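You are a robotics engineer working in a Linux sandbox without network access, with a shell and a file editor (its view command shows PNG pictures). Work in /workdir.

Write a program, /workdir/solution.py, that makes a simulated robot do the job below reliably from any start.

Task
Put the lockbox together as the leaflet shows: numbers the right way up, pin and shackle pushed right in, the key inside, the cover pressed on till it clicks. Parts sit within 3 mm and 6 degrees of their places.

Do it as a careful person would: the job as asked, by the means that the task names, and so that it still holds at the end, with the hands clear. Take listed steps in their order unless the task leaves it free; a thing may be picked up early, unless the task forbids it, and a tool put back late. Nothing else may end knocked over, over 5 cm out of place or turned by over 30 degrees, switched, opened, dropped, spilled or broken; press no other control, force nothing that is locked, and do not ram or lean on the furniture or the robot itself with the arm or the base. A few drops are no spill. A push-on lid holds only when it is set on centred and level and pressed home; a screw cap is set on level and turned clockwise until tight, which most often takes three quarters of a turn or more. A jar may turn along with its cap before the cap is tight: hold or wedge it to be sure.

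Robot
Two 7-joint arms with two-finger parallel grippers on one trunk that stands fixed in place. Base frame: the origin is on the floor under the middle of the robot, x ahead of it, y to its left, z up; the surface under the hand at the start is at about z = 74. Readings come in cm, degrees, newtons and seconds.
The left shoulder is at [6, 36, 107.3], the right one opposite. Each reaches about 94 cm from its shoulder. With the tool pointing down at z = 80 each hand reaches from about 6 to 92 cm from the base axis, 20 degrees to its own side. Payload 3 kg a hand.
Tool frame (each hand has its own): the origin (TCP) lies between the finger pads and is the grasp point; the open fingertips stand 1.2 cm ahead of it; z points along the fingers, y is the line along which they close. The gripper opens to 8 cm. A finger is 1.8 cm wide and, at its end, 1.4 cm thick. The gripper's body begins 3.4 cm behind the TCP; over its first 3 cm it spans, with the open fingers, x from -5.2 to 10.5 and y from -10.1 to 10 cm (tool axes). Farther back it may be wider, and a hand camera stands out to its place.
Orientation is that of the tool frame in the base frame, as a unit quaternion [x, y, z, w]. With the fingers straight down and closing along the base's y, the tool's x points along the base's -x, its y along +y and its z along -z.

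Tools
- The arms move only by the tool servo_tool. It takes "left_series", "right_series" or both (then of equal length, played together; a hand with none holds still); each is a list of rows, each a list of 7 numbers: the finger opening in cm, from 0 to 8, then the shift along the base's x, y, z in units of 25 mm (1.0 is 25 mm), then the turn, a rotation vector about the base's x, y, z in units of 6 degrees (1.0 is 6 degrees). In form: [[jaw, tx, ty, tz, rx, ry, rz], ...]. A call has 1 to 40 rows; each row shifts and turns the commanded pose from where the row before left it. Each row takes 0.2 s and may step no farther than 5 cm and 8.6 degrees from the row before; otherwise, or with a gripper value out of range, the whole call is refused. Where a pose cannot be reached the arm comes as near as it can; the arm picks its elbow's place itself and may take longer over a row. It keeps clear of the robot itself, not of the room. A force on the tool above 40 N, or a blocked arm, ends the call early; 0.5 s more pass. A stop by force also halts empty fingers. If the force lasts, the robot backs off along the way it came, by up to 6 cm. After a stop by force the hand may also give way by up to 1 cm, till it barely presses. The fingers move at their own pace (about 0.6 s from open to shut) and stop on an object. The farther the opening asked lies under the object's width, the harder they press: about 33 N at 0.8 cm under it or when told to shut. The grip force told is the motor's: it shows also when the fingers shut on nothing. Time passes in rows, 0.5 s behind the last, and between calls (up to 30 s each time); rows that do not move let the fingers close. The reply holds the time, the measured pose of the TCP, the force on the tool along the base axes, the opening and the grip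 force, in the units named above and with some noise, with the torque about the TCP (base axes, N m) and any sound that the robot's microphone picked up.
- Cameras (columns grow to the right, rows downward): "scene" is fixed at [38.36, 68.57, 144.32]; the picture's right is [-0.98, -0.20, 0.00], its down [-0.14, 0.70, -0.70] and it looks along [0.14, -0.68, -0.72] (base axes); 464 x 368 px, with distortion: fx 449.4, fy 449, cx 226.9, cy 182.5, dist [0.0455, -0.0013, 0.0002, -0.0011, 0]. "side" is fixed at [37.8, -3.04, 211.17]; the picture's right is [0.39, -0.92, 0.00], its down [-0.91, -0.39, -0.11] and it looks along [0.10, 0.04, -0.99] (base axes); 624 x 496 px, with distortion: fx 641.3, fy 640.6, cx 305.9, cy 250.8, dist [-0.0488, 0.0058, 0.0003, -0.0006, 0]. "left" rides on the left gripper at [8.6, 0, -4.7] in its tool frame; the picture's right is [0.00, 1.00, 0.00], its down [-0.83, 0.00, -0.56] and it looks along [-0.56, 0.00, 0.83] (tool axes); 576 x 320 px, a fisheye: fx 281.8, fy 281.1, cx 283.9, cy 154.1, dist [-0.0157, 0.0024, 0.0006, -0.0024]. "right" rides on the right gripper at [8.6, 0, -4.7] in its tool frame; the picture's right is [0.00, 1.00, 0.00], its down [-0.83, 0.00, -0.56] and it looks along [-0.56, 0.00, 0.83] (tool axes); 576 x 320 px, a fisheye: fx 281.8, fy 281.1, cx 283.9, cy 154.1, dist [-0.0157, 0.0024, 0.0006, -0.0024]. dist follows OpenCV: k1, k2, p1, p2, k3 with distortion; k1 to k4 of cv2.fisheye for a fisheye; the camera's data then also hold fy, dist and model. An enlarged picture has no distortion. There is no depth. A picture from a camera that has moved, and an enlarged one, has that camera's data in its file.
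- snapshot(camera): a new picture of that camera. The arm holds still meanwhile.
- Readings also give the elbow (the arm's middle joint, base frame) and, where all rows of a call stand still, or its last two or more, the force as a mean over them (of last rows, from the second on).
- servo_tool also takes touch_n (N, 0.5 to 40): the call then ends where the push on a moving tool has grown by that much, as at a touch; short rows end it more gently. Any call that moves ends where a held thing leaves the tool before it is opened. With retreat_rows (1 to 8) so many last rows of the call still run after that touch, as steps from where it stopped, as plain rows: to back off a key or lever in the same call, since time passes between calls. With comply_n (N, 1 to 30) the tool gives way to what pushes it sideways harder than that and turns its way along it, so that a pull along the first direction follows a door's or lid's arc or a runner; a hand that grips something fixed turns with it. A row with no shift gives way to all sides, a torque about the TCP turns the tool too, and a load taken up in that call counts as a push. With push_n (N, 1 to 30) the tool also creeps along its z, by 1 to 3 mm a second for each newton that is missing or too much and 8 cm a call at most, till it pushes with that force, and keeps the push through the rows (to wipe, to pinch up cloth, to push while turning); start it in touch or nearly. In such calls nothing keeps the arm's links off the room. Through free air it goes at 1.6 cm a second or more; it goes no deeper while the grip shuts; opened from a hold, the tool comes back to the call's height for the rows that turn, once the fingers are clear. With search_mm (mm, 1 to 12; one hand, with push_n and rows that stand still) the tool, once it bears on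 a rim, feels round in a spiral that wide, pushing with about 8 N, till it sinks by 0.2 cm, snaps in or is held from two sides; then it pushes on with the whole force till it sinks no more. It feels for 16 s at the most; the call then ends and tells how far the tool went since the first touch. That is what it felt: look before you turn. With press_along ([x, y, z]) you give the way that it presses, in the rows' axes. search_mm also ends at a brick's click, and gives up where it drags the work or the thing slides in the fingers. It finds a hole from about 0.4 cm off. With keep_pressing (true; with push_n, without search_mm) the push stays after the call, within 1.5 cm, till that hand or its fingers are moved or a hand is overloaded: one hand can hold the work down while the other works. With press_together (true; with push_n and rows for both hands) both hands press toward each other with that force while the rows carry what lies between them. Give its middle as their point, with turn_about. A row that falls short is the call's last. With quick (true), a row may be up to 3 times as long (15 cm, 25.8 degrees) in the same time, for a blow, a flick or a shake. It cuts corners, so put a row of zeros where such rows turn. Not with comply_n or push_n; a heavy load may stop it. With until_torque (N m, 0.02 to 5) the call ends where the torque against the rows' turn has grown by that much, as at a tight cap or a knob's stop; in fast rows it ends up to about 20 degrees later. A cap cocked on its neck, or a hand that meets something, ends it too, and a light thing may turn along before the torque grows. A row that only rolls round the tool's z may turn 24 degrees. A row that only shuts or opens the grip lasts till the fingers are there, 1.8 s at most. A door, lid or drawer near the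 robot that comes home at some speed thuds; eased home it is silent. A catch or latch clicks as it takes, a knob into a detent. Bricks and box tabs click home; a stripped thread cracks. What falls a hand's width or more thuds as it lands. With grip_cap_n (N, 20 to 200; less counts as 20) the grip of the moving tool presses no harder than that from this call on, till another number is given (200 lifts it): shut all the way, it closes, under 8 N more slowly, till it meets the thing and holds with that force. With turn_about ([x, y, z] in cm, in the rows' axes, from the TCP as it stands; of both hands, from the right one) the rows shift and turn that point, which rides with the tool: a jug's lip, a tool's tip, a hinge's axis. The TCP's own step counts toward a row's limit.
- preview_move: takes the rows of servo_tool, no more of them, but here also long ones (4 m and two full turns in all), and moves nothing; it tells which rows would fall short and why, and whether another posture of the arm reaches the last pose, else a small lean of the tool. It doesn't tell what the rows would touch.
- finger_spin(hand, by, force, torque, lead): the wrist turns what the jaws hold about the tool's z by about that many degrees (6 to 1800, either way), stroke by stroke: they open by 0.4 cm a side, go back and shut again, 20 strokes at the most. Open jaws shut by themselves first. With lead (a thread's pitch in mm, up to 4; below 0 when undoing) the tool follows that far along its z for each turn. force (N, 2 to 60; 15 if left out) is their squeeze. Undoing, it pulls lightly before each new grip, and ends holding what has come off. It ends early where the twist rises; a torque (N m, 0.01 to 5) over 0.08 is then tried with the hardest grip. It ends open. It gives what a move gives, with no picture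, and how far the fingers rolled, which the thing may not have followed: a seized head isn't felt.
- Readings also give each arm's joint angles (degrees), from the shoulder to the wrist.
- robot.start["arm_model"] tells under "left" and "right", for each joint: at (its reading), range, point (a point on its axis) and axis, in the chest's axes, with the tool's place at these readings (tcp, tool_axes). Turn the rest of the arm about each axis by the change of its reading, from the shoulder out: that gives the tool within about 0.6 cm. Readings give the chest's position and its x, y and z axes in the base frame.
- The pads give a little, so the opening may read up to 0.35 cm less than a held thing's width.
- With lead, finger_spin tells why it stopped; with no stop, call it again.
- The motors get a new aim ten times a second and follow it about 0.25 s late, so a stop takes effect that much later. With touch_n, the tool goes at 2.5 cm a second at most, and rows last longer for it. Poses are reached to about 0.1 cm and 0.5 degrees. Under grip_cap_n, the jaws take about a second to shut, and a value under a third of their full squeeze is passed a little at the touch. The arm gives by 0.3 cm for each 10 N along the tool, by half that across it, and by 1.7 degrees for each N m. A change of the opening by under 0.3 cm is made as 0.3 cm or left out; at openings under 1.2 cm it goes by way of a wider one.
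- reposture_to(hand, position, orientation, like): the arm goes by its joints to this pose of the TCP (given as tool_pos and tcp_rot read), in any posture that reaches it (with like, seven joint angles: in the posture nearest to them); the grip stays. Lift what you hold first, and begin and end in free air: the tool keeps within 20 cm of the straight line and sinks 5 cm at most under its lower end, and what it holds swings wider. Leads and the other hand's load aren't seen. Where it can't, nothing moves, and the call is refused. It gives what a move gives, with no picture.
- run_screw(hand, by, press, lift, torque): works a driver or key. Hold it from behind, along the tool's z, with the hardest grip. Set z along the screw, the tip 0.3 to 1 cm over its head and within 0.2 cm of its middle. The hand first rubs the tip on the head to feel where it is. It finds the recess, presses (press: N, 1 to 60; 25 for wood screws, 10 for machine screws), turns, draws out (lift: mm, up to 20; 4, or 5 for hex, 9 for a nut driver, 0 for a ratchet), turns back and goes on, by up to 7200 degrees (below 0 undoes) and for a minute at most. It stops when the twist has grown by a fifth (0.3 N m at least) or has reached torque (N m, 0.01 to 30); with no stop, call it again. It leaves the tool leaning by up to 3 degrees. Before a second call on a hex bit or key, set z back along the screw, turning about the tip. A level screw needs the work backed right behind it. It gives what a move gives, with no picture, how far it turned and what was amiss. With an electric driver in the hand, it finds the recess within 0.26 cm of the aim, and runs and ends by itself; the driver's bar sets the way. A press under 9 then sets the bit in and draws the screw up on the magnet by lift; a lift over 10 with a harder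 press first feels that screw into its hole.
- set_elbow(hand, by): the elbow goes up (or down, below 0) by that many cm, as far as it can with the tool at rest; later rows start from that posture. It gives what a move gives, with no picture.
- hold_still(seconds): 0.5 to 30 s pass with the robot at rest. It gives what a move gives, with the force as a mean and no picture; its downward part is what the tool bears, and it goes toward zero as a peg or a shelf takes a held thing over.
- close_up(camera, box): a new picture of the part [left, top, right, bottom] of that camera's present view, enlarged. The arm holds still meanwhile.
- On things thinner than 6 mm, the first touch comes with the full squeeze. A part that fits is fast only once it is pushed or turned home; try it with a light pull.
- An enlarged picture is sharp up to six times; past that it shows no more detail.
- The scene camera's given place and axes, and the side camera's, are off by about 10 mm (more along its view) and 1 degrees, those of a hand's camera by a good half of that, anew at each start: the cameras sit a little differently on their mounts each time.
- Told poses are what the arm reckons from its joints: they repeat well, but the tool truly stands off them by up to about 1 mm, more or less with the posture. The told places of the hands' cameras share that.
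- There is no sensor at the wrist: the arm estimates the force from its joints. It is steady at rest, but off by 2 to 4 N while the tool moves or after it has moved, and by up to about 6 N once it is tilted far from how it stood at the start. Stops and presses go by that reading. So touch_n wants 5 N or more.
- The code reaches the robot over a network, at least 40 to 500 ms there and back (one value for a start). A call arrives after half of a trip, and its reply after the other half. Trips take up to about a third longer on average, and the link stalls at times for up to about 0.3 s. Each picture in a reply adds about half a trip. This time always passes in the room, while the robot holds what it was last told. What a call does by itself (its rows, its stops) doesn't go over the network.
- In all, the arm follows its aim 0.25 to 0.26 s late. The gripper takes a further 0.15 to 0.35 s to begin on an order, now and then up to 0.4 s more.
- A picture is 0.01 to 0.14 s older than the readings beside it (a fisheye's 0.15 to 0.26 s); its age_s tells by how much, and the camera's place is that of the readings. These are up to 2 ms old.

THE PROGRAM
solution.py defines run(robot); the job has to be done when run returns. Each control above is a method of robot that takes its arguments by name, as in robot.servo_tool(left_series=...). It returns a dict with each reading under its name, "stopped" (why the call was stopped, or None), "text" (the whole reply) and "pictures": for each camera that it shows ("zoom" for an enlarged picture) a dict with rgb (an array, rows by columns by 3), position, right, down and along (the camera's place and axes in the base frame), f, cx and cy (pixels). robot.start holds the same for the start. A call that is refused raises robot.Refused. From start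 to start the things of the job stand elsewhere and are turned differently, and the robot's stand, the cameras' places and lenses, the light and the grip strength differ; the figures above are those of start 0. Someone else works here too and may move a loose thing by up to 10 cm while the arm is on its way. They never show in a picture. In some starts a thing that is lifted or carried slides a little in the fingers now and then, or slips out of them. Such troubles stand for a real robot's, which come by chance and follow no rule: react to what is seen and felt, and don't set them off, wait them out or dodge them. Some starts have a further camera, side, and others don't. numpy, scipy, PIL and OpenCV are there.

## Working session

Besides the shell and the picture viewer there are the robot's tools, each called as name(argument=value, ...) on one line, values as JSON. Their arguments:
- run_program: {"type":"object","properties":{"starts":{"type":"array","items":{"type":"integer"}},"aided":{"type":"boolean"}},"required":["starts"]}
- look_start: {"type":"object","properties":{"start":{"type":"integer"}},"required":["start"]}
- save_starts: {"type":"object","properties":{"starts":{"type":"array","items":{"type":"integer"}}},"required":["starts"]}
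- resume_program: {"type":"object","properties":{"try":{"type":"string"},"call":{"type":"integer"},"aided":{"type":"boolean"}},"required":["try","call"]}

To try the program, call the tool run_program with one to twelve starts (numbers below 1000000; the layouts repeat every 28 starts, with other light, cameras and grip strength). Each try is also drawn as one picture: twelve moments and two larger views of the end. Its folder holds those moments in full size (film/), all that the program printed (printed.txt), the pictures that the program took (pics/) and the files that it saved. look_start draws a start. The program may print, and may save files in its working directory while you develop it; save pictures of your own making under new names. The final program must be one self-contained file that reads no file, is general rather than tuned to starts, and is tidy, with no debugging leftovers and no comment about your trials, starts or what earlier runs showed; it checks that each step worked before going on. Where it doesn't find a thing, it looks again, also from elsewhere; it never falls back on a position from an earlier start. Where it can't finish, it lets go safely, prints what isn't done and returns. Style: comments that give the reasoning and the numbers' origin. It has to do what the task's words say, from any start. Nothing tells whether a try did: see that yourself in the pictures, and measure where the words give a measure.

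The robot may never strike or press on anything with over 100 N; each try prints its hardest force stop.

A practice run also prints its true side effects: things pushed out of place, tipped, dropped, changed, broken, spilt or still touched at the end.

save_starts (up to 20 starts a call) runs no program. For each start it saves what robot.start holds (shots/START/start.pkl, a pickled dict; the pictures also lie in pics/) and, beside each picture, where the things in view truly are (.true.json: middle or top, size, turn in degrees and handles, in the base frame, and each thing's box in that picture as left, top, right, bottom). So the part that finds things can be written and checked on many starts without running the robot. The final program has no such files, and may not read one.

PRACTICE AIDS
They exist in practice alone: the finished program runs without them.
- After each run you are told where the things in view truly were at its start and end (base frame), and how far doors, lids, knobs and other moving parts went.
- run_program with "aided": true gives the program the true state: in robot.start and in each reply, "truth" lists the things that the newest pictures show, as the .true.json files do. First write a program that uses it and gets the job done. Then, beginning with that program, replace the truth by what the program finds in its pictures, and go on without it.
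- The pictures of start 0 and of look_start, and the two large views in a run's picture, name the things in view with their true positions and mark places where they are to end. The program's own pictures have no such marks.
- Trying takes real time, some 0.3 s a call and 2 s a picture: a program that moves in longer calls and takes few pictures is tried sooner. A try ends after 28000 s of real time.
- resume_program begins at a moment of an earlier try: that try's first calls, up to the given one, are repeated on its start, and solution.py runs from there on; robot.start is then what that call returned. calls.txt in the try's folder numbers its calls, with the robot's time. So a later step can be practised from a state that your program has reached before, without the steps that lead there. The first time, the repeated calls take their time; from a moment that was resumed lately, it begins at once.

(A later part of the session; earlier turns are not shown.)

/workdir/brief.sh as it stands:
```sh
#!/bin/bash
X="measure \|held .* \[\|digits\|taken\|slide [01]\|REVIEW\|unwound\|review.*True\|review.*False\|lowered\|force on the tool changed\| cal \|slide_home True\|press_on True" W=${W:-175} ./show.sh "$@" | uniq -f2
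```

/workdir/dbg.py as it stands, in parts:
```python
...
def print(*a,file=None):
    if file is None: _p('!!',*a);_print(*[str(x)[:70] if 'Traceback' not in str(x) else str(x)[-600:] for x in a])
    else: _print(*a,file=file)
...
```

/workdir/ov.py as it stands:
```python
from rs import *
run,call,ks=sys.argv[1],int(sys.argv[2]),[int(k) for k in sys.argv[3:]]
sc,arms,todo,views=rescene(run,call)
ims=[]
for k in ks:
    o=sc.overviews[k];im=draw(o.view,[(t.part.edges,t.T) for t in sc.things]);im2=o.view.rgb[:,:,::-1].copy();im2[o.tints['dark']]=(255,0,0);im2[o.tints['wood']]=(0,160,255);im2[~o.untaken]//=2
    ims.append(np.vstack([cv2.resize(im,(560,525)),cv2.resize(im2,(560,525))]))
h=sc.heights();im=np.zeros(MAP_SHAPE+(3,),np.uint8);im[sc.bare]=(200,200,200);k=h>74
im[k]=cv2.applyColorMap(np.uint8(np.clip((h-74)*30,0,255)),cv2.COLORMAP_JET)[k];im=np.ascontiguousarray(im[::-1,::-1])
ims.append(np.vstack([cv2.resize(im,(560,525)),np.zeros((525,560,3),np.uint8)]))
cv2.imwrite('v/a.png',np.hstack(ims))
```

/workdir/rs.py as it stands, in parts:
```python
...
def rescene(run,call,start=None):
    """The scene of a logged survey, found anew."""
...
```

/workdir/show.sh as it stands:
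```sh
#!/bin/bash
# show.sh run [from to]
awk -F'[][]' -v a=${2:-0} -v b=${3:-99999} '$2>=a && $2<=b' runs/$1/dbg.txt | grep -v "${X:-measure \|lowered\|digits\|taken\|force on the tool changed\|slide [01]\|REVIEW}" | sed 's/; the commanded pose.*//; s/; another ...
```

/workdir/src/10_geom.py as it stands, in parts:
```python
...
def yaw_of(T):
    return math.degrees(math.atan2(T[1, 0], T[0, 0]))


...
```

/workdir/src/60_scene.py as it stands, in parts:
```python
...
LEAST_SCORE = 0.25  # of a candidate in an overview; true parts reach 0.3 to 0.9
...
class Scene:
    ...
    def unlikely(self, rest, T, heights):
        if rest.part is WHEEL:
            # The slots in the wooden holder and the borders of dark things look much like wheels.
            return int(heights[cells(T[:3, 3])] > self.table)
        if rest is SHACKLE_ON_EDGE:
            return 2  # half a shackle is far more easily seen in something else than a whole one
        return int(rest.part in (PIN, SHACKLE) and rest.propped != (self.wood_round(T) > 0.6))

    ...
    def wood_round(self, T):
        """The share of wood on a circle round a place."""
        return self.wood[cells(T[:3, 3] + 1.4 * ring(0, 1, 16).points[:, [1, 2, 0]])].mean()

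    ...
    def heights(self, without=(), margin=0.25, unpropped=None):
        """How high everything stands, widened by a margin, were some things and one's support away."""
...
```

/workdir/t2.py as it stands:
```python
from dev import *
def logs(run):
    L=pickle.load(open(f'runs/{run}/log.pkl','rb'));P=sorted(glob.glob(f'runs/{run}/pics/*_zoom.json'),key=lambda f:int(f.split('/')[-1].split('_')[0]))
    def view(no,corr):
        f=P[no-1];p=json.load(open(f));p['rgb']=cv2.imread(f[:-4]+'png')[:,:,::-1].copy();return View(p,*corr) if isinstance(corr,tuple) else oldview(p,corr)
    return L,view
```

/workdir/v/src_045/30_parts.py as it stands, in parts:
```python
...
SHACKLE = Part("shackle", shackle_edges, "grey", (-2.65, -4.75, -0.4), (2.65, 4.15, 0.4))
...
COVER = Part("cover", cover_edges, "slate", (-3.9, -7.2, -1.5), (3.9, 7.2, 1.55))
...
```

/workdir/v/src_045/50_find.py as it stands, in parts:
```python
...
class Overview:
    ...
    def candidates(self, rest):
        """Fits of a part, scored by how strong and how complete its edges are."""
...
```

```bash
cd /workdir && ./brief.sh 048_start59 | grep SURVEY | head -1 | cut -c1-200; cat > q.py <<'E'
from rs import *
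import rs;rs.SHOW='shackle cover'
for run,call in (('048_start60',None),('048_start59',None),('048_start80',389)):
    L,view=logs(run);e=[e for e in L if e['kind']=='survey' and call in (None,e['call'])][0]
    f=Scene.find
    def find(s,rests,count,doubted,least=LEAST_SCORE):
        if rests[0].part is (COVER if call else SHACKLE):
            h=s.heights()
            for r in rests:
                for k,o in enumerate(s.overviews):
                    for T,sc in o.candidates(r):
                        if sc>(.1 if call else .25): print('  ',rests.index(r),k,T[:2,3].round(1),round(yaw_of(T)),'%.2f'%sc,s.unlikely(r,T,h),'%.2f'%s.wood_round(T))
        f(s,rests,count,doubted,least)
    Scene.find=find
    sc,arms,todo,views=rescene(run,e['call']);Scene.find=f;print(e['call'])
E
OMP_NUM_THREADS=1 python3 q.py
```

```text
[82] 105s SURVEY case(77.8 6.9 -64) cover(69.5 28.2 -1) key(53.3 1.5 -146) pin(46.9 -20.6 31) shackle(84.1 -11.4 -116) wheel(53.7 -7.0 5) wheel(70.7 -25.4 98) wheel(72.1 17.1 
   0 1 [72.  -8.7] -91 0.30 0 0.31
   0 7 [71.5 -7.9] -91 0.45 0 0.56
   0 7 [68.9 -7.8] 88 0.29 1 0.62
   2 1 [71.  -8.3] -91 0.63 1 0.50
   2 2 [71.  -8.3] -91 0.31 1 0.50
   2 6 [71.3 -8.3] -91 0.61 1 0.50
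   2 7 [71.2 -8.4] -91 0.63 1 0.50
cover(63.2 24.6 7) shackle(71.5 -7.9 -91)
81
   0 6 [ 84.1 -11.4] -117 0.42 0 0.38
   0 7 [ 83.5 -12.1] -117 0.38 0 0.56
   0 7 [ 81.  -10.8] 62 0.28 1 0.69
   2 1 [ 82.1 -12.3] -117 0.59 1 0.56
   2 2 [ 82.2 -12.4] -116 0.29 0 0.62
   2 6 [ 82.5 -12.2] -117 0.61 1 0.56
   2 7 [ 82.5 -12.3] -117 0.65 1 0.56
cover(69.5 28.2 -1) shackle(84.1 -11.4 -116)
82
shackle(79.5 -18.1 -116)
389
```

```bash
cd /workdir && OMP_NUM_THREADS=1 python3 ov.py 048_start80 389 2 3; cat lay.py
```

```text
case(54.7 1.9 129) key(77.0 -3.1 -47) pin(72.1 -39.9 165) shackle(79.5 -18.1 -116) wheel(78.0 6.6 8)
import json,glob,pickle
def truth(s):
    T={}
    for f in sorted(glob.glob(f'/workdir/shots/{s}/pics/*.true.json')):
        for t in json.load(open(f))['things']:
            T[(t['name'],tuple(t['centre']))]=t
    return [t for k,t in sorted(T.items())]
if __name__=='__main__':
  for s in range(28):
    T=truth(s)
    def f(n): return ' '.join('(%.0f,%.0f,%.1f y%d t%d)'%(*t['centre'],t['yaw'],t['tilt']) for t in T if t['name']==n)
    print(s,'case',f('lockbox case'),'cover',f('lockbox cover'),'pin',f('axle pin'),'shk',f('steel shackle'),'leaf',f('leaflet'))
  print(set((t['name'],tuple(t['size'])) for s in range(28) for t in truth(s)))
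```

View /workdir/v/a.png

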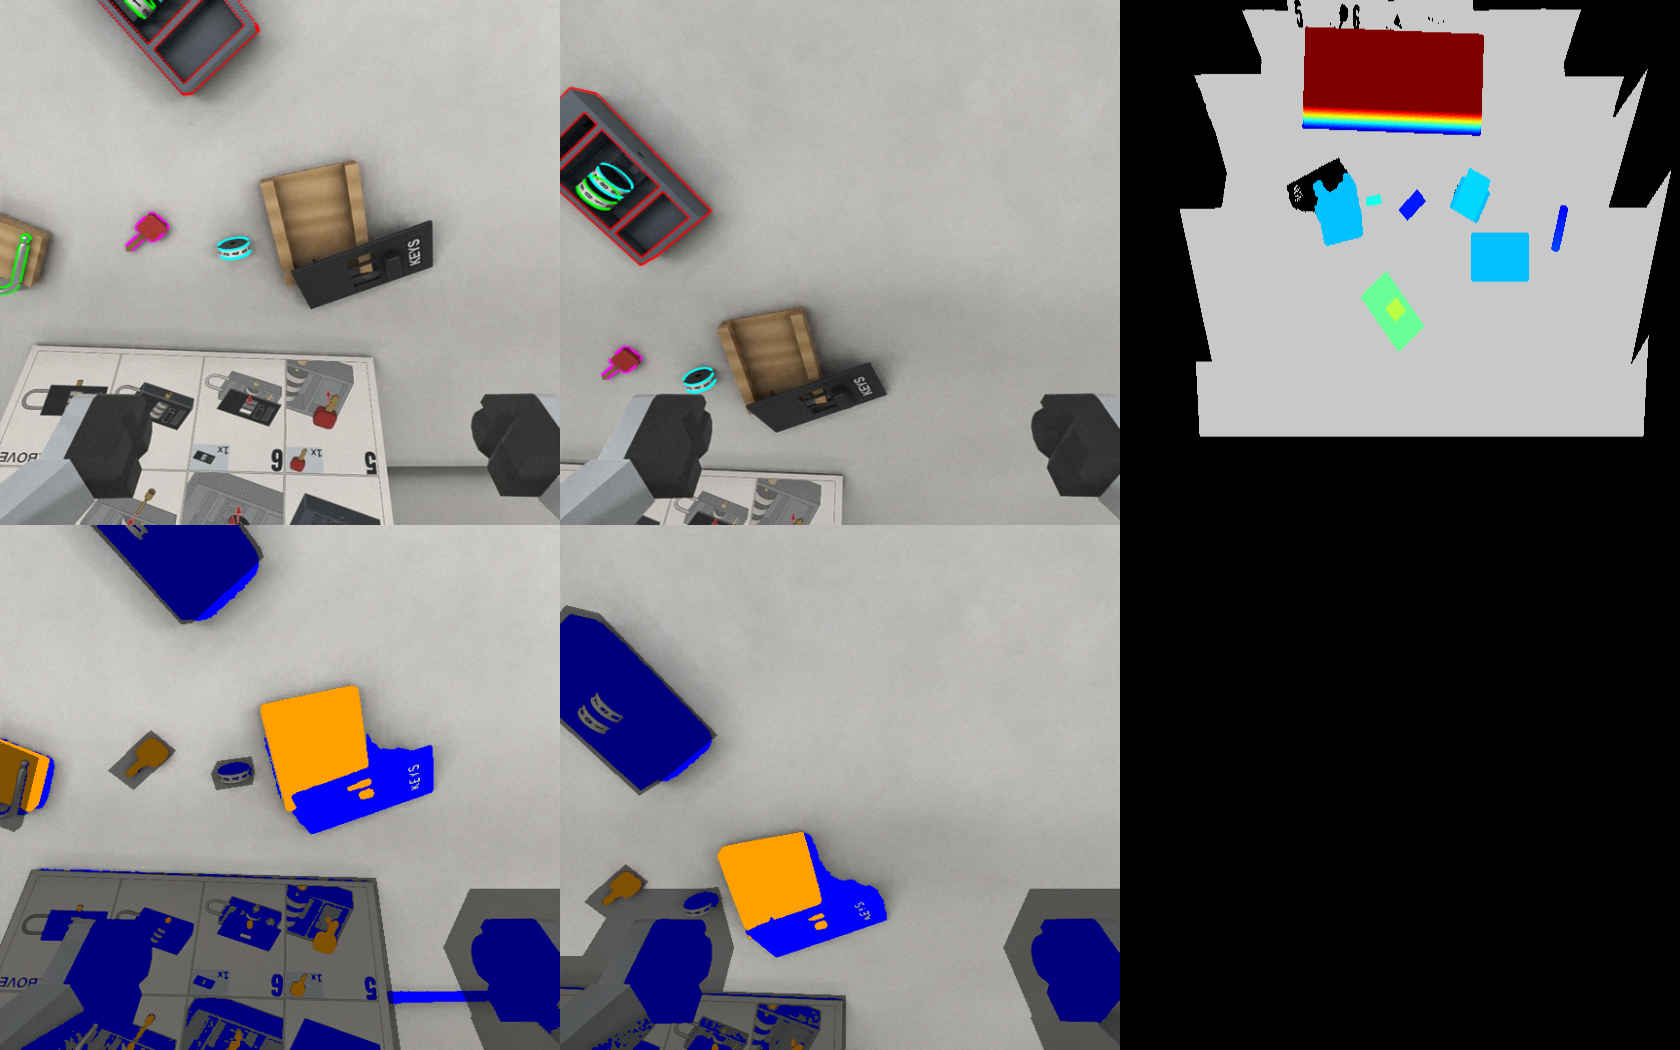

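```bash
cd /workdir && wc -l src/*.py && cat src/60_scene.py
```

```text
    86 src/10_geom.py
   260 src/20_view.py
   215 src/30_parts.py
   182 src/40_arm.py
   291 src/50_find.py
   198 src/60_scene.py
   318 src/70_plan.py
   542 src/80_job.py
  2092 total


# ---------------------------------------------------------------------------
# The table: what lies where, and where there is room
# ---------------------------------------------------------------------------

CELL, MAP_CORNER, MAP_SHAPE = 0.25, np.array([10.0, -70.0]), (440, 560)
WOOD_HEIGHT = 2.4  # of the highest block
LEAST_SCORE = 0.25  # of a candidate in an overview; true parts reach 0.3 to 0.9


def cells(points):
    index = np.clip(((points[..., :2] - MAP_CORNER) / CELL).astype(int), 0, np.subtract(MAP_SHAPE, 1))
    return index[..., 0], index[..., 1]


def footprint(T, low, high, margin=0.0):
    """The cells under a posed box."""
    outline = cv2.convexHull(np.int32(np.c_[cells(corners(T, low, high, margin))[::-1]]))
    return cv2.fillConvexPoly(np.zeros(MAP_SHAPE, np.uint8), outline, 1) > 0


def disc(radius):
    return cv2.getStructuringElement(cv2.MORPH_ELLIPSE, (2 * round(radius / CELL) + 1,) * 2)


@functools.cache
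def body_points(part, spacing):
    """The cover counts as plate, handle and what hangs under it, the leaflet as a wedge."""
    if part is LEAFLET:
        points = level_grid(np.arange(-22, 22, spacing), np.arange(-0.7, 20, spacing), 0.0).reshape(-1, 3)
        points[:, 2] = np.minimum((points[:, 1] + 0.8) * math.tan(math.radians(LEAFLET_SLOPE)), 27.5)
        return points
    if part is COVER:
        return skin([(part.low, (3.9, 7.2, 0.35)), ((-1.7, -3.3, 0), (1.7, -2.0, 1.55))], spacing)
    return skin([(part.low, part.high)], spacing)


class Thing:
    """A part where it is. Its rest is None once it has been put into the case."""

    def __init__(self, part, rest, T):
        self.part, self.rest, self.T = part, rest, T
        self.read = rest is not WHEEL_STANDING  # only a close look tells which way up a wheel's digits are

    def box(self):
        return self.T, self.part.low, self.part.high

    @property
    def flat(self):
        return self.part is WHEEL and abs(self.T[2, 0]) > 0.7

    @property
    def table_rest(self):
        return WHEEL_FLAT if self.flat else ON_TABLE[self.part]


class Scene:
    def __init__(self, views, leaflet, edge, table):
        self.table, self.things = table, []
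        self.overviews = [Overview(view, table) for view in views]
        self.fixed = np.full(MAP_SHAPE, -np.inf)
        places = level_grid(*(low + CELL * (np.arange(n) + 0.5) for low, n in zip(MAP_CORNER, MAP_SHAPE)), table)
        self.top = carry(inverse(edge), places)[..., 0] > 0.5
        if leaflet is not None:
            self.stamp(self.fixed, LEAFLET, leaflet)
        for overview in self.overviews:
            view = overview.view
            under = view.on_level(np.moveaxis(np.indices(view.rgb.shape[:2])[::-1], 0, -1), table)
            overview.untaken &= self.top[cells(under)] & (abs(under[..., 1]) < 56)
            if leaflet is not None:
                overview.untaken &= ~silhouette(view, leaflet @ turn(X, LEAFLET_SLOPE), (-21.5, 0, -0.3), (21.5, 31, 0))
        self.bare = self.top & np.any([o.at(~o.tints["dark"] & ~o.tints["wood"], places) for o in self.overviews], 0)
        # A point inside a block is covered by wood, or by something dark, from wherever it is seen.
        inside = places + 0.9 * Z
        wood = np.any([o.at(o.tints["wood"] & o.untaken, inside) for o in self.overviews], 0)
        wood &= ~np.any([o.at(~o.tints["wood"] & ~o.tints["dark"], inside) for o in self.overviews], 0)
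        self.wood = cv2.morphologyEx(np.uint8(wood), cv2.MORPH_CLOSE, disc(0.75)) > 0

    # --- finding

    def find(self, rests, count, doubted, least=LEAST_SCORE):
        """Adds the best candidates for a part. Those at doubted places have failed a closer look."""
        found, heights = [], self.heights()
        for rest in rests if count > 0 else ():
            for overview in self.overviews:
                for T, score in overview.candidates(rest):
                    score *= 0.6 ** sum(how is rest and gap(T, where)[0] < 1.5 for how, where in doubted)
                    if score > least * (0.5 if rest.part is COVER else 1):  # it may lean, and is tried level
                        found.append((score * 0.6 ** self.unlikely(rest, T, heights), Thing(rest.part, rest, T)))
        taken = []
        for _, thing in sorted(found, key=lambda candidate: -candidate[0]):
            if len(taken) < count and all(gap(thing.T, other.T)[0] > 1.6 for other in taken):
                taken.append(thing)
        for thing in taken:
            if thing.part is COVER:
                self.tilt_cover(thing)
            self.add(thing)

    def unlikely(self, rest, T, heights):
        if rest.part is WHEEL:
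            # The slots in the wooden holder and the borders of dark things look much like wheels.
            return int(heights[cells(T[:3, 3])] > self.table)
        if rest is SHACKLE_ON_EDGE:
            return 2  # half a shackle is far more easily seen in something else than a whole one
        return int(rest.part in (PIN, SHACKLE) and rest.propped != (self.wood_round(T) > 0.6))

    def tilt_cover(self, cover):
        ends = corners(*cover.box())
        nearest = sorted(self.overviews, key=lambda o: (-o.at(o.usable, ends).sum(), gap(o.view.camera, cover.T)[0]))
        views, hands = [o.view for o in nearest[:2]], nearest[0].hand + nearest[1].hand
        cover.T = max((measure_tilted(COVER, cover.T @ turn(Z, yaw), views, hands) for yaw in (0, 180)),
                      key=lambda found: found.score).T

    def wood_round(self, T):
        """The share of wood on a circle round a place."""
        return self.wood[cells(T[:3, 3] + 1.4 * ring(0, 1, 16).points[:, [1, 2, 0]])].mean()

    def add(self, thing):
        self.things.append(thing)
        for overview in self.overviews:
            overview.untaken &= ~silhouette(overview.view, *thing.box(), 0.3)
        if not thing.rest or (thing.part in (PIN, KEY, CASE) and not thing.rest.propped):
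            # Brass and red pass for wood.
            self.wood &= ~footprint(*thing.box(), 1.0 if thing.T[2, 3] > self.table + 2 else 0.6)
        if thing.part is not COVER:
            self.bare |= footprint(*thing.box(), 1.0) & self.top

    def of(self, part):
        return [thing for thing in self.things if thing.part is part and thing.rest]

    @property
    def case(self):
        return next(iter(self.of(CASE)), None)

    def along_with(self, thing):
        """A thing and all that moves when it does."""
        return [thing] + [other for other in self.things if thing.part is CASE and not other.rest]

    def put(self, thing, T):
        move = T @ inverse(thing.T)
        for other in self.along_with(thing):
            other.T = move @ other.T

    def covered(self, thing, without):
        """Whether the cover lies on a thing."""
        inner = carry(thing.T, 0.8 * body_points(thing.part, 0.5))
        return any(footprint(*cover.box())[cells(inner)].any() and cover.T[2, 3] > thing.T[2, 3]
                   for cover in self.of(COVER) if cover is not thing and cover not in without)

    def on_table(self, T, rest):
        return shift(T[0, 3], T[1, 3], self.table) @ turn(Z, yaw_of(T @ inverse(rest.lift))) @ rest.lift

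    # --- room

    def stamp(self, heights, part, T):
        points = carry(T, body_points(part, 0.15))
        np.maximum.at(heights, cells(points), points[:, 2])

    def heights(self, without=(), margin=0.25, unpropped=None):
        """How high everything stands, widened by a margin, were some things and one's support away."""
        wood = self.wood
        if unpropped and unpropped.rest.propped:
            # The pin's head stands out over the holder's edge; the other two lie on top of their blocks.
            low = (3.0, *PIN.low[1:]) if unpropped.part is PIN else unpropped.part.low
            wood = wood & ~footprint(unpropped.T, low, unpropped.part.high, 0.3 if unpropped.part is COVER else 2.5)
        heights = np.where(wood, np.maximum(self.fixed, self.table + WOOD_HEIGHT), self.fixed)
        for thing in self.things:
            if thing not in without:
                self.stamp(heights, thing.part, thing.T)
        return np.maximum(cv2.dilate(heights + margin, disc(margin)), self.table - 0.05)

    def detours(self, carried, start, end):
        """Ways by two spots on which a load passes over fewer things than on the straight way, the best first."""
        def near(mask, reach):
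            return ndimage.distance_transform_edt(~mask) * CELL < reach

        radius = np.linalg.norm(carried[0].part.high[:2])
        risk = 1 + 5 * near(self.heights(carried) > self.table, radius + 1.5) + 30 * near(~self.top, radius + 2)
        if self.case not in carried:
            # What falls into the case is the hardest to get back.
            risk += 60 * near(footprint(*self.case.box()), min(radius, 2.0) - 0.2)
        spots = np.r_[[start, end], level_grid(range(27, 72, 4), range(-40, 41, 4), start[2]).reshape(-1, 3)]
        ways = spots[None] - spots[:, None]
        legs = np.linalg.norm(ways[..., :2], axis=-1) * np.mean(
            [risk[cells(spots[:, None] + share * ways)] for share in np.linspace(0.02, 0.98, 30)], 0)
        cost = legs[0][:, None] + legs + legs[1][None]
        best = np.unravel_index(np.argsort(cost, axis=None)[:200], cost.shape)
        return [spots[[i, j]] for i, j in zip(*best) if cost[i, j] < legs[0, 1] - 3]

    def room(self, heights):
        """For each cell, how far the table is bare all round; below 0, how far it is to the bare table."""
        free = self.bare & ~self.wood & (heights < self.table)
        return (ndimage.distance_transform_edt(free) - ndimage.distance_transform_edt(~free)) * CELL


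def clears(points, heights):
    return bool((points[:, 2] > heights[cells(points)]).all())
```

```bash
cd /workdir && cat src/50_find.py && cat rs.py ov.py lay.py t2.py
```

```text
# ---------------------------------------------------------------------------
# Finding and measuring the parts
# ---------------------------------------------------------------------------

# How far a pixel differs from the table in a channel, in logarithms. Each limit lies about midway
# between the material and its nearest rival: shadow, the table, wood, and wood again.
TINTS = {"dark": ("slate", -0.42), "wood": ("steel", 0.22), "brass": ("brass", -0.48), "red": ("red", -0.5)}


@dataclass(frozen=True, eq=False)
class Rest:
    """A way for a part to lie, and how to look for it."""
    part: Part
    lift: np.ndarray  # its pose over the spot of the table under its origin; None if that may be any
    tint: str
    anchor: tuple  # this point of the part lies...
    near: float  # ...within so many cm of the tint (if negative: so far inside it)
    step: float  # between the places that are tried
    turn: float  # between the yaws that are tried; no edge is then missed by much over half a step
    propped: bool = False  # on a piece of wood
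    guise: Part = None  # what is seen of the part from afar, if not its outline


def lying(part):
    """A part as it looks from close by while no hand holds it."""
    return replace(SHACKLE, edges=lying_shackle_edges, seen=0.33) if part is SHACKLE else part


CASE_STANDING = Rest(CASE, shift(0, 0, 3.82), "dark", (0, 0, 0), -2.0, 0.5, 5)
COVER_LYING = Rest(COVER, shift(0, 0, 1.5), "dark", (0, 0, 0.35), -2.0, 0.6, 6)
COVER_ON_BLOCK = replace(COVER_LYING, lift=shift(0, 0, 2.0), propped=True)
WHEEL_STANDING = Rest(WHEEL, shift(0, 0, 1.55), "dark", (0, 0, 0), 1.0, 0.25, 12)
WHEEL_FLAT = Rest(WHEEL, shift(0, 0, 0.6) @ turn(Y, -90), "dark", (0.6, 0, 0), -0.9, 0.2, 360)
PIN_LYING = Rest(PIN, shift(0, 0, 0.43) @ turn(Y, -3.3), "brass", (3.8, 0, 0), 0.3, 0.25, 3)
PIN_IN_GROOVE = replace(PIN_LYING, lift=shift(0, 0, 1.5), propped=True)
SHACKLE_LYING = Rest(SHACKLE, shift(0, 0, 0.39), "gleam", (LEG, -1, 0), 0.1, 0.25, 4, guise=GLEAM)
SHACKLE_DULL = Rest(SHACKLE, SHACKLE_LYING.lift, "shade", (LEG, -1, 0), 0.3, 0.35, 5, guise=SHADE)
SHACKLE_ON_BLOCK = Rest(SHACKLE, shift(0, 0, 2.2), "wood", (0, -1, -0.4), -1.0, 0.3, 5, propped=True,
                        guise=replace(STEEL, edges=leg_edges))
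SHACKLE_ON_EDGE = Rest(SHACKLE, shift(0, 0, 1.5), "wood", (0, 3.75, 0), -0.1, 0.3, 8, propped=True,
                       guise=replace(STEEL, edges=bow_edges))
KEY_LYING = Rest(KEY, shift(0, 0, 0.5), "red", (-1.56, 0, 0.4), -0.5, 0.2, 8)

# In the order of search: what is found first is not mistaken for something else later.
RESTS = {COVER: [COVER_ON_BLOCK], KEY: [KEY_LYING], PIN: [PIN_LYING, PIN_IN_GROOVE],
         SHACKLE: [SHACKLE_LYING, SHACKLE_DULL, SHACKLE_ON_BLOCK, SHACKLE_ON_EDGE],
         WHEEL: [WHEEL_STANDING, WHEEL_FLAT]}
ON_TABLE = {rest.part: rest for rest in
            (CASE_STANDING, WHEEL_STANDING, PIN_LYING, SHACKLE_LYING, KEY_LYING, COVER_LYING)}
ON_CASE = {part: replace(rest, lift=None) for part, rest in ON_TABLE.items()}
ON_WOOD = {part: replace(rest, propped=True) for part, rest in ON_CASE.items()}

FLAT = (1, 1, 0.03, 0.05, 0.05, 8)  # spreads for a part that may only slide and turn on a level face
LOOSE = (1, 1, 0.15, 1.5, 1.5, 8)  # and for one whose height and slope come from other pictures


def level_grid(xs, ys, z):
    return np.stack(np.broadcast_arrays(np.asarray(xs, float)[:, None], np.asarray(ys, float)[None], z), -1)


def silhouette(view, T, low, high, margin=0.0):
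    """The pixels that a posed box covers."""
    mask = np.zeros(view.rgb.shape[:2], np.uint8)
    pixels = np.clip(view.project(corners(T, low, high, margin)), -5000, 5000)
    return cv2.fillConvexPoly(mask, cv2.convexHull(pixels.astype(np.int32)), 1) > 0


def mounted(model, T):
    """A model as it is seen from a frame in which it has the pose T."""
    return lambda eye: placed(T, model(carry(inverse(T), eye)))


def sweep(part, view, T, yaws, offsets, blur, screens, pivot=(0, 0, 0)):
    """Poses and merits of the part, turned from T about an upright axis through its pivot, and slid."""
    poses, merit = [], []
    for yaw in yaws:
        turned = pose(carry(T, pivot)) @ turn(Z, yaw) @ pose(-carry(T, pivot)) @ T
        moves = np.tile(np.eye(4), (len(offsets), 1, 1))
        moves[:, :3, 3] = offsets @ turned[:3, :3]
        poses.append(turned @ moves)
        merit.append(merits(part.edges, turned, [view], moves, part.channel, blur, screens))
    return np.concatenate(poses), np.concatenate(merit)


def refine(part, T, view, spread, screens=(), frame=None):
    """Fits a part that is known to within 3 mm. The spreads hold in the given frame, by default its own."""
    frame = T if frame is None else frame
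    model = mounted(part.edges, inverse(frame) @ T)
    found = fit(model, frame, [view], spread, part.channel, 0.25, screens)
    found = fit(model, found.T, [view], spread, part.channel, 0.08, screens, prior=frame)
    return Fit(found.T @ inverse(frame) @ T, found.score)


def contrast(part, T, view, screens):
    """How strong the part's edges are in the picture, up to 1."""
    return merits(part.edges, T, [view], np.eye(4)[None], part.channel, 0.08, screens)[0]


def measure(part, T, view, radius, angle, screens=(), spread=FLAT):
    """A part that has slid up to radius cm and turned up to angle degrees from T."""
    steps = np.arange(-radius, radius + 0.01, 0.15)
    yaw_step = math.degrees(0.25 / np.linalg.norm(part.high[:2]))
    yaws = np.linspace(-angle, angle, 2 * math.ceil(angle / yaw_step) + 1)
    poses, merit = sweep(part, view, T, yaws, level_grid(steps, steps, 0.0).reshape(-1, 3), 0.12, screens)
    T = poses[merit.argmax()]
    # The case is large enough for its size in the picture to tell its height better than the table does.
    return refine(part, T, view, (1, 1, 0.2, *FLAT[3:]) if part is CASE else spread, screens, pose(T[:3, 3]))


def case_reversed(T, view, screens):
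    """The case's best score the other way round. The wrong way round it still fits half of its edges."""
    return max(measure(CASE, T @ shift(0, y, 0) @ turn(Z, 180), view, 0.75, 3, screens).score
               for y in (-2.6, -1.3, 0, 1.3, 2.6))


def spot(part, T, views, moves, blur, screens):
    """The best of the poses T @ move. The shackle's gleam is thin, and bears less blur than an outline."""
    guises, blur = ((GLEAM, SHADE, STEEL), 0.6 * blur) if part is SHACKLE else ((part,), blur)
    merit = sum(merits(guise.edges, T, views, moves, guise.channel, blur, screens) for guise in guises)
    return Fit(T @ moves[merit.argmax()], merit.max())


def measure_tilted(part, T, views, screens=()):
    """A part that may lean on something, by up to about 30 degrees, and is known to within 1 cm."""
    step = min(10.0, math.degrees(0.4 / np.linalg.norm(part.high[:2])))  # its ends then move by about the blur
    roll, yaw, across = part not in (PIN, WHEEL), 28 if part is WHEEL else 2 * step, 0.6 if part is COVER else 0.9
    coarse = grid((across, 0.3), (across, 0.3), (0.9, 0.3), (28 * roll, step), (26, 1.4 * step), (yaw, step))
    fine = grid((0.3, 0.15), (0.45, 0.15), (0.3, 0.15), (step * roll, step / 2), (step, step / 2), (step, step / 2))
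    for moves, blur in ((coarse, 0.3), (fine, 0.12)):
        T = spot(part, T, views, moves, blur, screens).T
    return fit(lying(part).edges, T, views, (1, 1, 1, 9 if roll else 0.01, 9, 9), part.channel, 0.25, screens)


def measure_fallen(part, T, views, screens):
    """A part that seemed to lie on the table at T, but may be on a block, and 2.5 cm off for that.
    Of the shackle only the bow may have been seen, which doesn't tell where its legs point."""
    pivot, rough = pose(carry(T, (0, 1.5 * (part is SHACKLE), 0))), []
    moves = grid((2.4, 0.3), (2.4, 0.3), (0.3, 0.3), 0, 0, (12, 6))
    for height, yaw in itertools.product((0.3, 1.2, 2.1), range(0, 360, 30) if part is SHACKLE else (0,)):
        own = turn(Z, yaw) @ inverse(pivot) @ T
        rough.append(spot(part, raised(pivot @ own, height), views, inverse(own) @ moves @ own, 0.35, screens))
    rough.sort(key=lambda found: -found.score)
    return max((measure_tilted(part, start, views, screens) for start in (T, *(found.T for found in rough[:4]))),
               key=lambda found: found.score)


def measure_held(part, T, view, screens):
    """Between the pads a part can slide along the tool's x and z and turn about its y; the shackle's
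    legs can also slide each by itself, while a wheel hardly turns. Of two like fits the smaller slide is believed."""
    held, roll = inverse(view.tool) @ T, part is SHACKLE

    def doubt(moves):
        return 0.1 * np.linalg.norm((moves - np.eye(4)) * (2, 2, 2, 1), axis=(-2, -1))

    moves = grid((0.8, 0.08), 0, (1, 0.1), (6 * roll, 2), (3 if part is WHEEL else 12, 1), 0)
    merit = merits(mounted(part.edges, held), view.tool, [view], moves, part.channel, 0.07, screens) - doubt(moves)
    fits = [refine(part, frame @ held, view, (0.2, 0.1, 0.2, 0.5 + 2 * roll, 2, 1.5), screens, frame)
            for frame in (view.tool, view.tool @ moves[merit.argmax()])]
    return max(fits, key=lambda found: found.score - doubt(inverse(view.tool) @ found.T @ inverse(held)))


def measure_slide(part, T, view, way, distances, screens):
    """A part that has gone one of these distances along a way."""
    moves = np.array([pose(distance * way @ T[:3, :3]) for distance in distances])
    T = search(part.edges, T, [view], moves, part.channel, 0.08, screens).T
    return Fit(T, fit(part.edges, T, [view], (0.05, 0.05, 0.05, 0.1, 0.1, 0.3), part.channel, 0.1, screens).score)


class Overview:
    """A view from well above the table, with its pixels sorted by material."""

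    def __init__(self, view, table):
        self.view, self.table = view, table
        self.hand = [(view.tool, *box) for box in finger_boxes(8.0)]
        self.usable = ~np.any([silhouette(view, *finger, 0.35) for finger in self.hand], 0)
        self.untaken = self.usable.copy()  # the pixels that no thing has been found in yet
        # Most of the work area is bare table, so the median there is the table's colour.
        pixels = view.project(level_grid(range(36, 80), range(-40, 40), table))
        u, v = pixels[view.holds(pixels)].astype(int).T
        self.tints = {}
        for tint, (channel, limit) in TINTS.items():
            image = view.channel(channel)
            self.tints[tint] = (image - np.median(image[v, u])) / limit > 1
        self.tints["dark"] &= ~self.tints["wood"]
        # Lines that are brighter, or darker, than both their sides.
        for tint, kind, cm, limit in (("gleam", cv2.MORPH_TOPHAT, 0.8, 0.15), ("shade", cv2.MORPH_BLACKHAT, 1.8, 0.1)):
            width = 2 * round(cm / 2 * view.f / (view.eye[2] - table)) + 1
            lines = cv2.morphologyEx(view.channel("grey"), kind, np.ones((width, width))) > limit
            if tint == "shade":
                lines &= ~self.tints["wood"] & ~self.tints["dark"]
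            labels, _ = ndimage.label(lines)
            self.tints[tint] = lines & (np.bincount(labels.ravel())[labels] > 0.4 * width ** 2)

    def at(self, mask, points):
        """A mask's values at points in the room; False outside the usable picture."""
        pixels = self.view.project(points)
        inside = self.view.holds(pixels)
        u, v = np.moveaxis(np.where(inside[..., None], np.rint(pixels), 0).astype(int), -1, 0)
        return inside & (mask & self.usable)[v, u]

    def spots(self, rest):
        """Groups of places where a rest's anchor may be."""
        level = self.table + carry(rest.lift, rest.anchor)[2]
        near = rest.near * self.view.f / (self.view.eye[2] - level)
        tint = self.tints[rest.tint] & self.untaken
        mask = (ndimage.distance_transform_edt(~tint) <= abs(near)) & tint.any()
        if near < 0:
            # Windows, letters and the shackle's legs leave holes in a tint, and it may go on behind the fingers.
            tint = cv2.morphologyEx(np.uint8(tint), cv2.MORPH_CLOSE, np.ones((2 * int(-0.6 * near) + 1,) * 2))
            mask &= ndimage.distance_transform_edt(ndimage.binary_fill_holes(tint) | ~self.usable) > -near
        labels, count = ndimage.label(mask)
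        for label in range(1, count + 1):
            places = self.view.on_level(np.argwhere(labels == label)[:, ::-1], level)
            places = places[unit(self.view.eye - places)[:, 2] > 0.7]  # seen within 45 degrees of the vertical
            places = np.unique(np.rint(places[:, :2] / rest.step), axis=0) * rest.step
            if len(places):
                yield np.c_[places, np.full(len(places), level)]

    def candidates(self, rest):
        """Fits of a part, scored by how strong and how complete its edges are."""
        part = rest.guise or rest.part
        for places in self.spots(rest):
            middle = places.mean(0)
            poses, merit = sweep(part, self.view, pose(middle - carry(rest.lift, rest.anchor)) @ rest.lift,
                                 np.arange(0, 180 if rest is WHEEL_STANDING else 360, rest.turn), places - middle,
                                 0.7 * rest.step, self.hand, rest.anchor)
            # Wheels may stand close together, in one group, and the case's compartments look alike.
            for _ in range(3 if part in (WHEEL, CASE) else 1):
                if merit.max() > 0.2:
                    T = poses[merit.argmax()]
                    # Blurred, the case looks much the same either way round.
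                    for yaw in (0, 180) if part is CASE else (0,):
                        found = refine(part, T @ turn(Z, yaw), self.view, FLAT, self.hand, pose(T[:3, 3]))
                        yield Fit(found.T, contrast(part, found.T, self.view, self.hand) * (0.5 + 0.5 * found.score))
                    merit[np.linalg.norm(poses[:, :3, 3] - T[:3, 3], axis=1) < 1.5] = -1


def find_leaflet(view, table):
    """It faces the robot from the far side of the work area."""
    T = shift(82, 0, table) @ turn(Z, -90)
    rough = search(LEAFLET.edges, T, [view], grid((32, 1), (22, 1), 0, 0, 0, (24, 4)), blur=0.8)
    return search(LEAFLET.edges, rough.T, [view], grid((1.2, 0.3), (1.2, 0.3), 0, 0, 0, (4, 1)), blur=0.3)


def find_near_edge(view, table):
    """The table's edge on the robot's side, as a pose whose x points onto the table."""
    T = shift(28, view.eye[1], table)
    moves = grid((16, 0.25), 0, 0, 0, 0, (10, 1))
    merit = merits(lambda eye: line((0, -22, 0), (0, 22, 0), -X, 0.5), T, [view], moves, blur=0.3)
    # The robot's own base has straight edges too, but they lie nearer.
    clear = merit > 0.5 * merit.max()
    farthest = clear & (moves[:, 0, 3] > moves[clear, 0, 3].max() - 2)
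    return T @ moves[np.where(farthest, merit, -1).argmax()]


# The digits 0 to 9 as one stroke each, in hundredths of a cm to the right and down from their middles.
DIGITS = (((-11, -27), (11, -27), (11, 27), (-11, 27), (-11, -27)),
          ((-7, -20), (3, -27), (3, 28)),
          ((-11, -16), (-11, -27), (11, -27), (11, -10), (-11, 17), (-11, 27), (11, 27)),
          ((-11, -16), (-11, -27), (11, -27), (11, -2), (0, -2), (11, -2), (11, 27), (-11, 27), (-11, 15)),
          ((6, 27), (6, -27), (-12, 13), (12, 13)),
          ((11, -27), (-9, -27), (-11, -4), (11, -7), (11, 27), (-11, 27), (-11, 16)),
          ((-11, -5), (11, -5), (11, 27), (-11, 27), (-11, -27), (11, -27), (11, -19)),
          ((-11, -27), (11, -27), (-4, 27)),
          ((11, -2), (11, -27), (-11, -27), (-11, -2), (11, -2), (11, 27), (-11, 27), (-11, -2)),
          ((11, 5), (-11, 5), (-11, -27), (11, -27), (11, 27), (-11, 27), (-11, 19)))


def digit_strip():
    """The ink on a wheel's band (10 cm round), with a row for each degree."""
    canvas = np.zeros((1000, 58), np.uint8)
    strokes = [np.int32(stroke) + (29, 50 + 100 * digit) for digit, stroke in enumerate(DIGITS)]
    cv2.polylines(canvas, strokes, False, 255, 10)
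    return cv2.GaussianBlur(cv2.resize(np.float32(canvas), (21, 360), interpolation=cv2.INTER_AREA), (0, 0), 1.0)


def digits_upright(view, W):
    """Above 0 if the digits of the wheel at W stand upright toward its y; the size tells how clearly."""
    eye = carry(inverse(W), view.eye)
    angle = math.atan2(-eye[1], eye[2]) + np.radians(np.arange(-66, 67))[:, None]
    x = np.radians(np.arange(-13, 14)) * 1.595
    band = np.stack(np.broadcast_arrays(x, -1.595 * np.sin(angle), 1.595 * np.cos(angle)), -1)
    grey = np.nan_to_num(view.sample(view.channel("grey"), view.project(carry(W, band))))
    # Each row is compared with its own white, as the band darkens round the wheel.
    ink = np.float32(1 - np.exp(grey - grey.max(1, keepdims=True)))
    strip = np.tile(digit_strip(), (2, 1))
    misfits = [1 - max(cv2.matchTemplate(strip, seen[:, k:k + 21].copy(), cv2.TM_CCOEFF_NORMED).max()
                       for k in range(7)) for seen in (ink, ink[::-1, ::-1])]
    return math.log(misfits[1] / misfits[0])
from t2 import *
import types;SHOW='case cover key pin shackle wheel'
def rescene(run,call,start=None):
    """The scene of a logged survey, found anew."""
    L,view=logs(run);S=[e for e in L if e['kind']=='survey'];e=[e for e in S if e['call']==call][0]
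    views=[view(*v) for v in e['views']];n=sorted(v[0] for v in e['views'])
    pk=json.load(open(sorted(glob.glob(f'runs/{run}/pics/*_zoom.json'),key=lambda f:int(f.split('/')[-1].split('_')[0]))[n[3]]))
    mount=e['views'][0][1][1];T=hand_pose((38,5,0),0,-20);T=raised(T,e['table']+38-(T@mount)[2,3])
    new=int(run[:3])>46;ahead=view(n[0 if new else 3]+1,(T,mount));lf=find_leaflet(ahead,e['table'])
    sc=Scene(views,lf.T if lf.score>.4 else None,find_near_edge(views[0 if new else 3],e['table']),e['table'])
    sc.find([CASE_STANDING],1,[]);done=[STEPS[k] for k in e['done']];todo=[s for s in STEPS if s not in done]
    for s in done: sc.add(Thing(s.part,None,s.at(sc.case.T)))
    for part,rests in RESTS.items(): sc.find(rests,sum(s.part is part for s in todo)-len(sc.of(part)),[])
    st=pickle.load(open('shots/%d/start.pkl'%(int(run.split('start')[1])%28),'rb'))
    rb=types.SimpleNamespace(start=st);arms=[Arm(rb,'left'),Arm(rb,'right')]
    print(*['%s(%.1f %.1f %d)'%(t.part.name,*t.T[:2,3],yaw_of(t.T)) for t in sc.things if t.rest and t.part.name in SHOW])
    return sc,arms,todo,views
def desc(m):
    return 'none' if not m else '%s at %s %d, %s arm, cost %.1f (grip %d lean %d) %s'%(m.thing.part.name,m.thing.T[:2,3].round(1),yaw_of(m.thing.T),m.arm.name,m.cost,m.grip.cost,np.linalg.norm(lean_and_yaw(m.thing.T@m.grip.G)[0]),'' if m.place is None else '-> %s %d'%(m.place[:2,3],yaw_of(m.place)))
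from rs import *
run,call,ks=sys.argv[1],int(sys.argv[2]),[int(k) for k in sys.argv[3:]]
sc,arms,todo,views=rescene(run,call)
ims=[]
for k in ks:
    o=sc.overviews[k];im=draw(o.view,[(t.part.edges,t.T) for t in sc.things]);im2=o.view.rgb[:,:,::-1].copy();im2[o.tints['dark']]=(255,0,0);im2[o.tints['wood']]=(0,160,255);im2[~o.untaken]//=2
    ims.append(np.vstack([cv2.resize(im,(560,525)),cv2.resize(im2,(560,525))]))
h=sc.heights();im=np.zeros(MAP_SHAPE+(3,),np.uint8);im[sc.bare]=(200,200,200);k=h>74
im[k]=cv2.applyColorMap(np.uint8(np.clip((h-74)*30,0,255)),cv2.COLORMAP_JET)[k];im=np.ascontiguousarray(im[::-1,::-1])
ims.append(np.vstack([cv2.resize(im,(560,525)),np.zeros((525,560,3),np.uint8)]))
cv2.imwrite('v/a.png',np.hstack(ims))
import json,glob,pickle
def truth(s):
    T={}
    for f in sorted(glob.glob(f'/workdir/shots/{s}/pics/*.true.json')):
        for t in json.load(open(f))['things']:
            T[(t['name'],tuple(t['centre']))]=t
    return [t for k,t in sorted(T.items())]
if __name__=='__main__':
  for s in range(28):
    T=truth(s)
    def f(n): return ' '.join('(%.0f,%.0f,%.1f y%d t%d)'%(*t['centre'],t['yaw'],t['tilt']) for t in T if t['name']==n)
    print(s,'case',f('lockbox case'),'cover',f('lockbox cover'),'pin',f('axle pin'),'shk',f('steel shackle'),'leaf',f('leaflet'))
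  print(set((t['name'],tuple(t['size'])) for s in range(28) for t in truth(s)))
from dev import *
def logs(run):
    L=pickle.load(open(f'runs/{run}/log.pkl','rb'));P=sorted(glob.glob(f'runs/{run}/pics/*_zoom.json'),key=lambda f:int(f.split('/')[-1].split('_')[0]))
    def view(no,corr):
        f=P[no-1];p=json.load(open(f));p['rgb']=cv2.imread(f[:-4]+'png')[:,:,::-1].copy();return View(p,*corr) if isinstance(corr,tuple) else oldview(p,corr)
    return L,view
```

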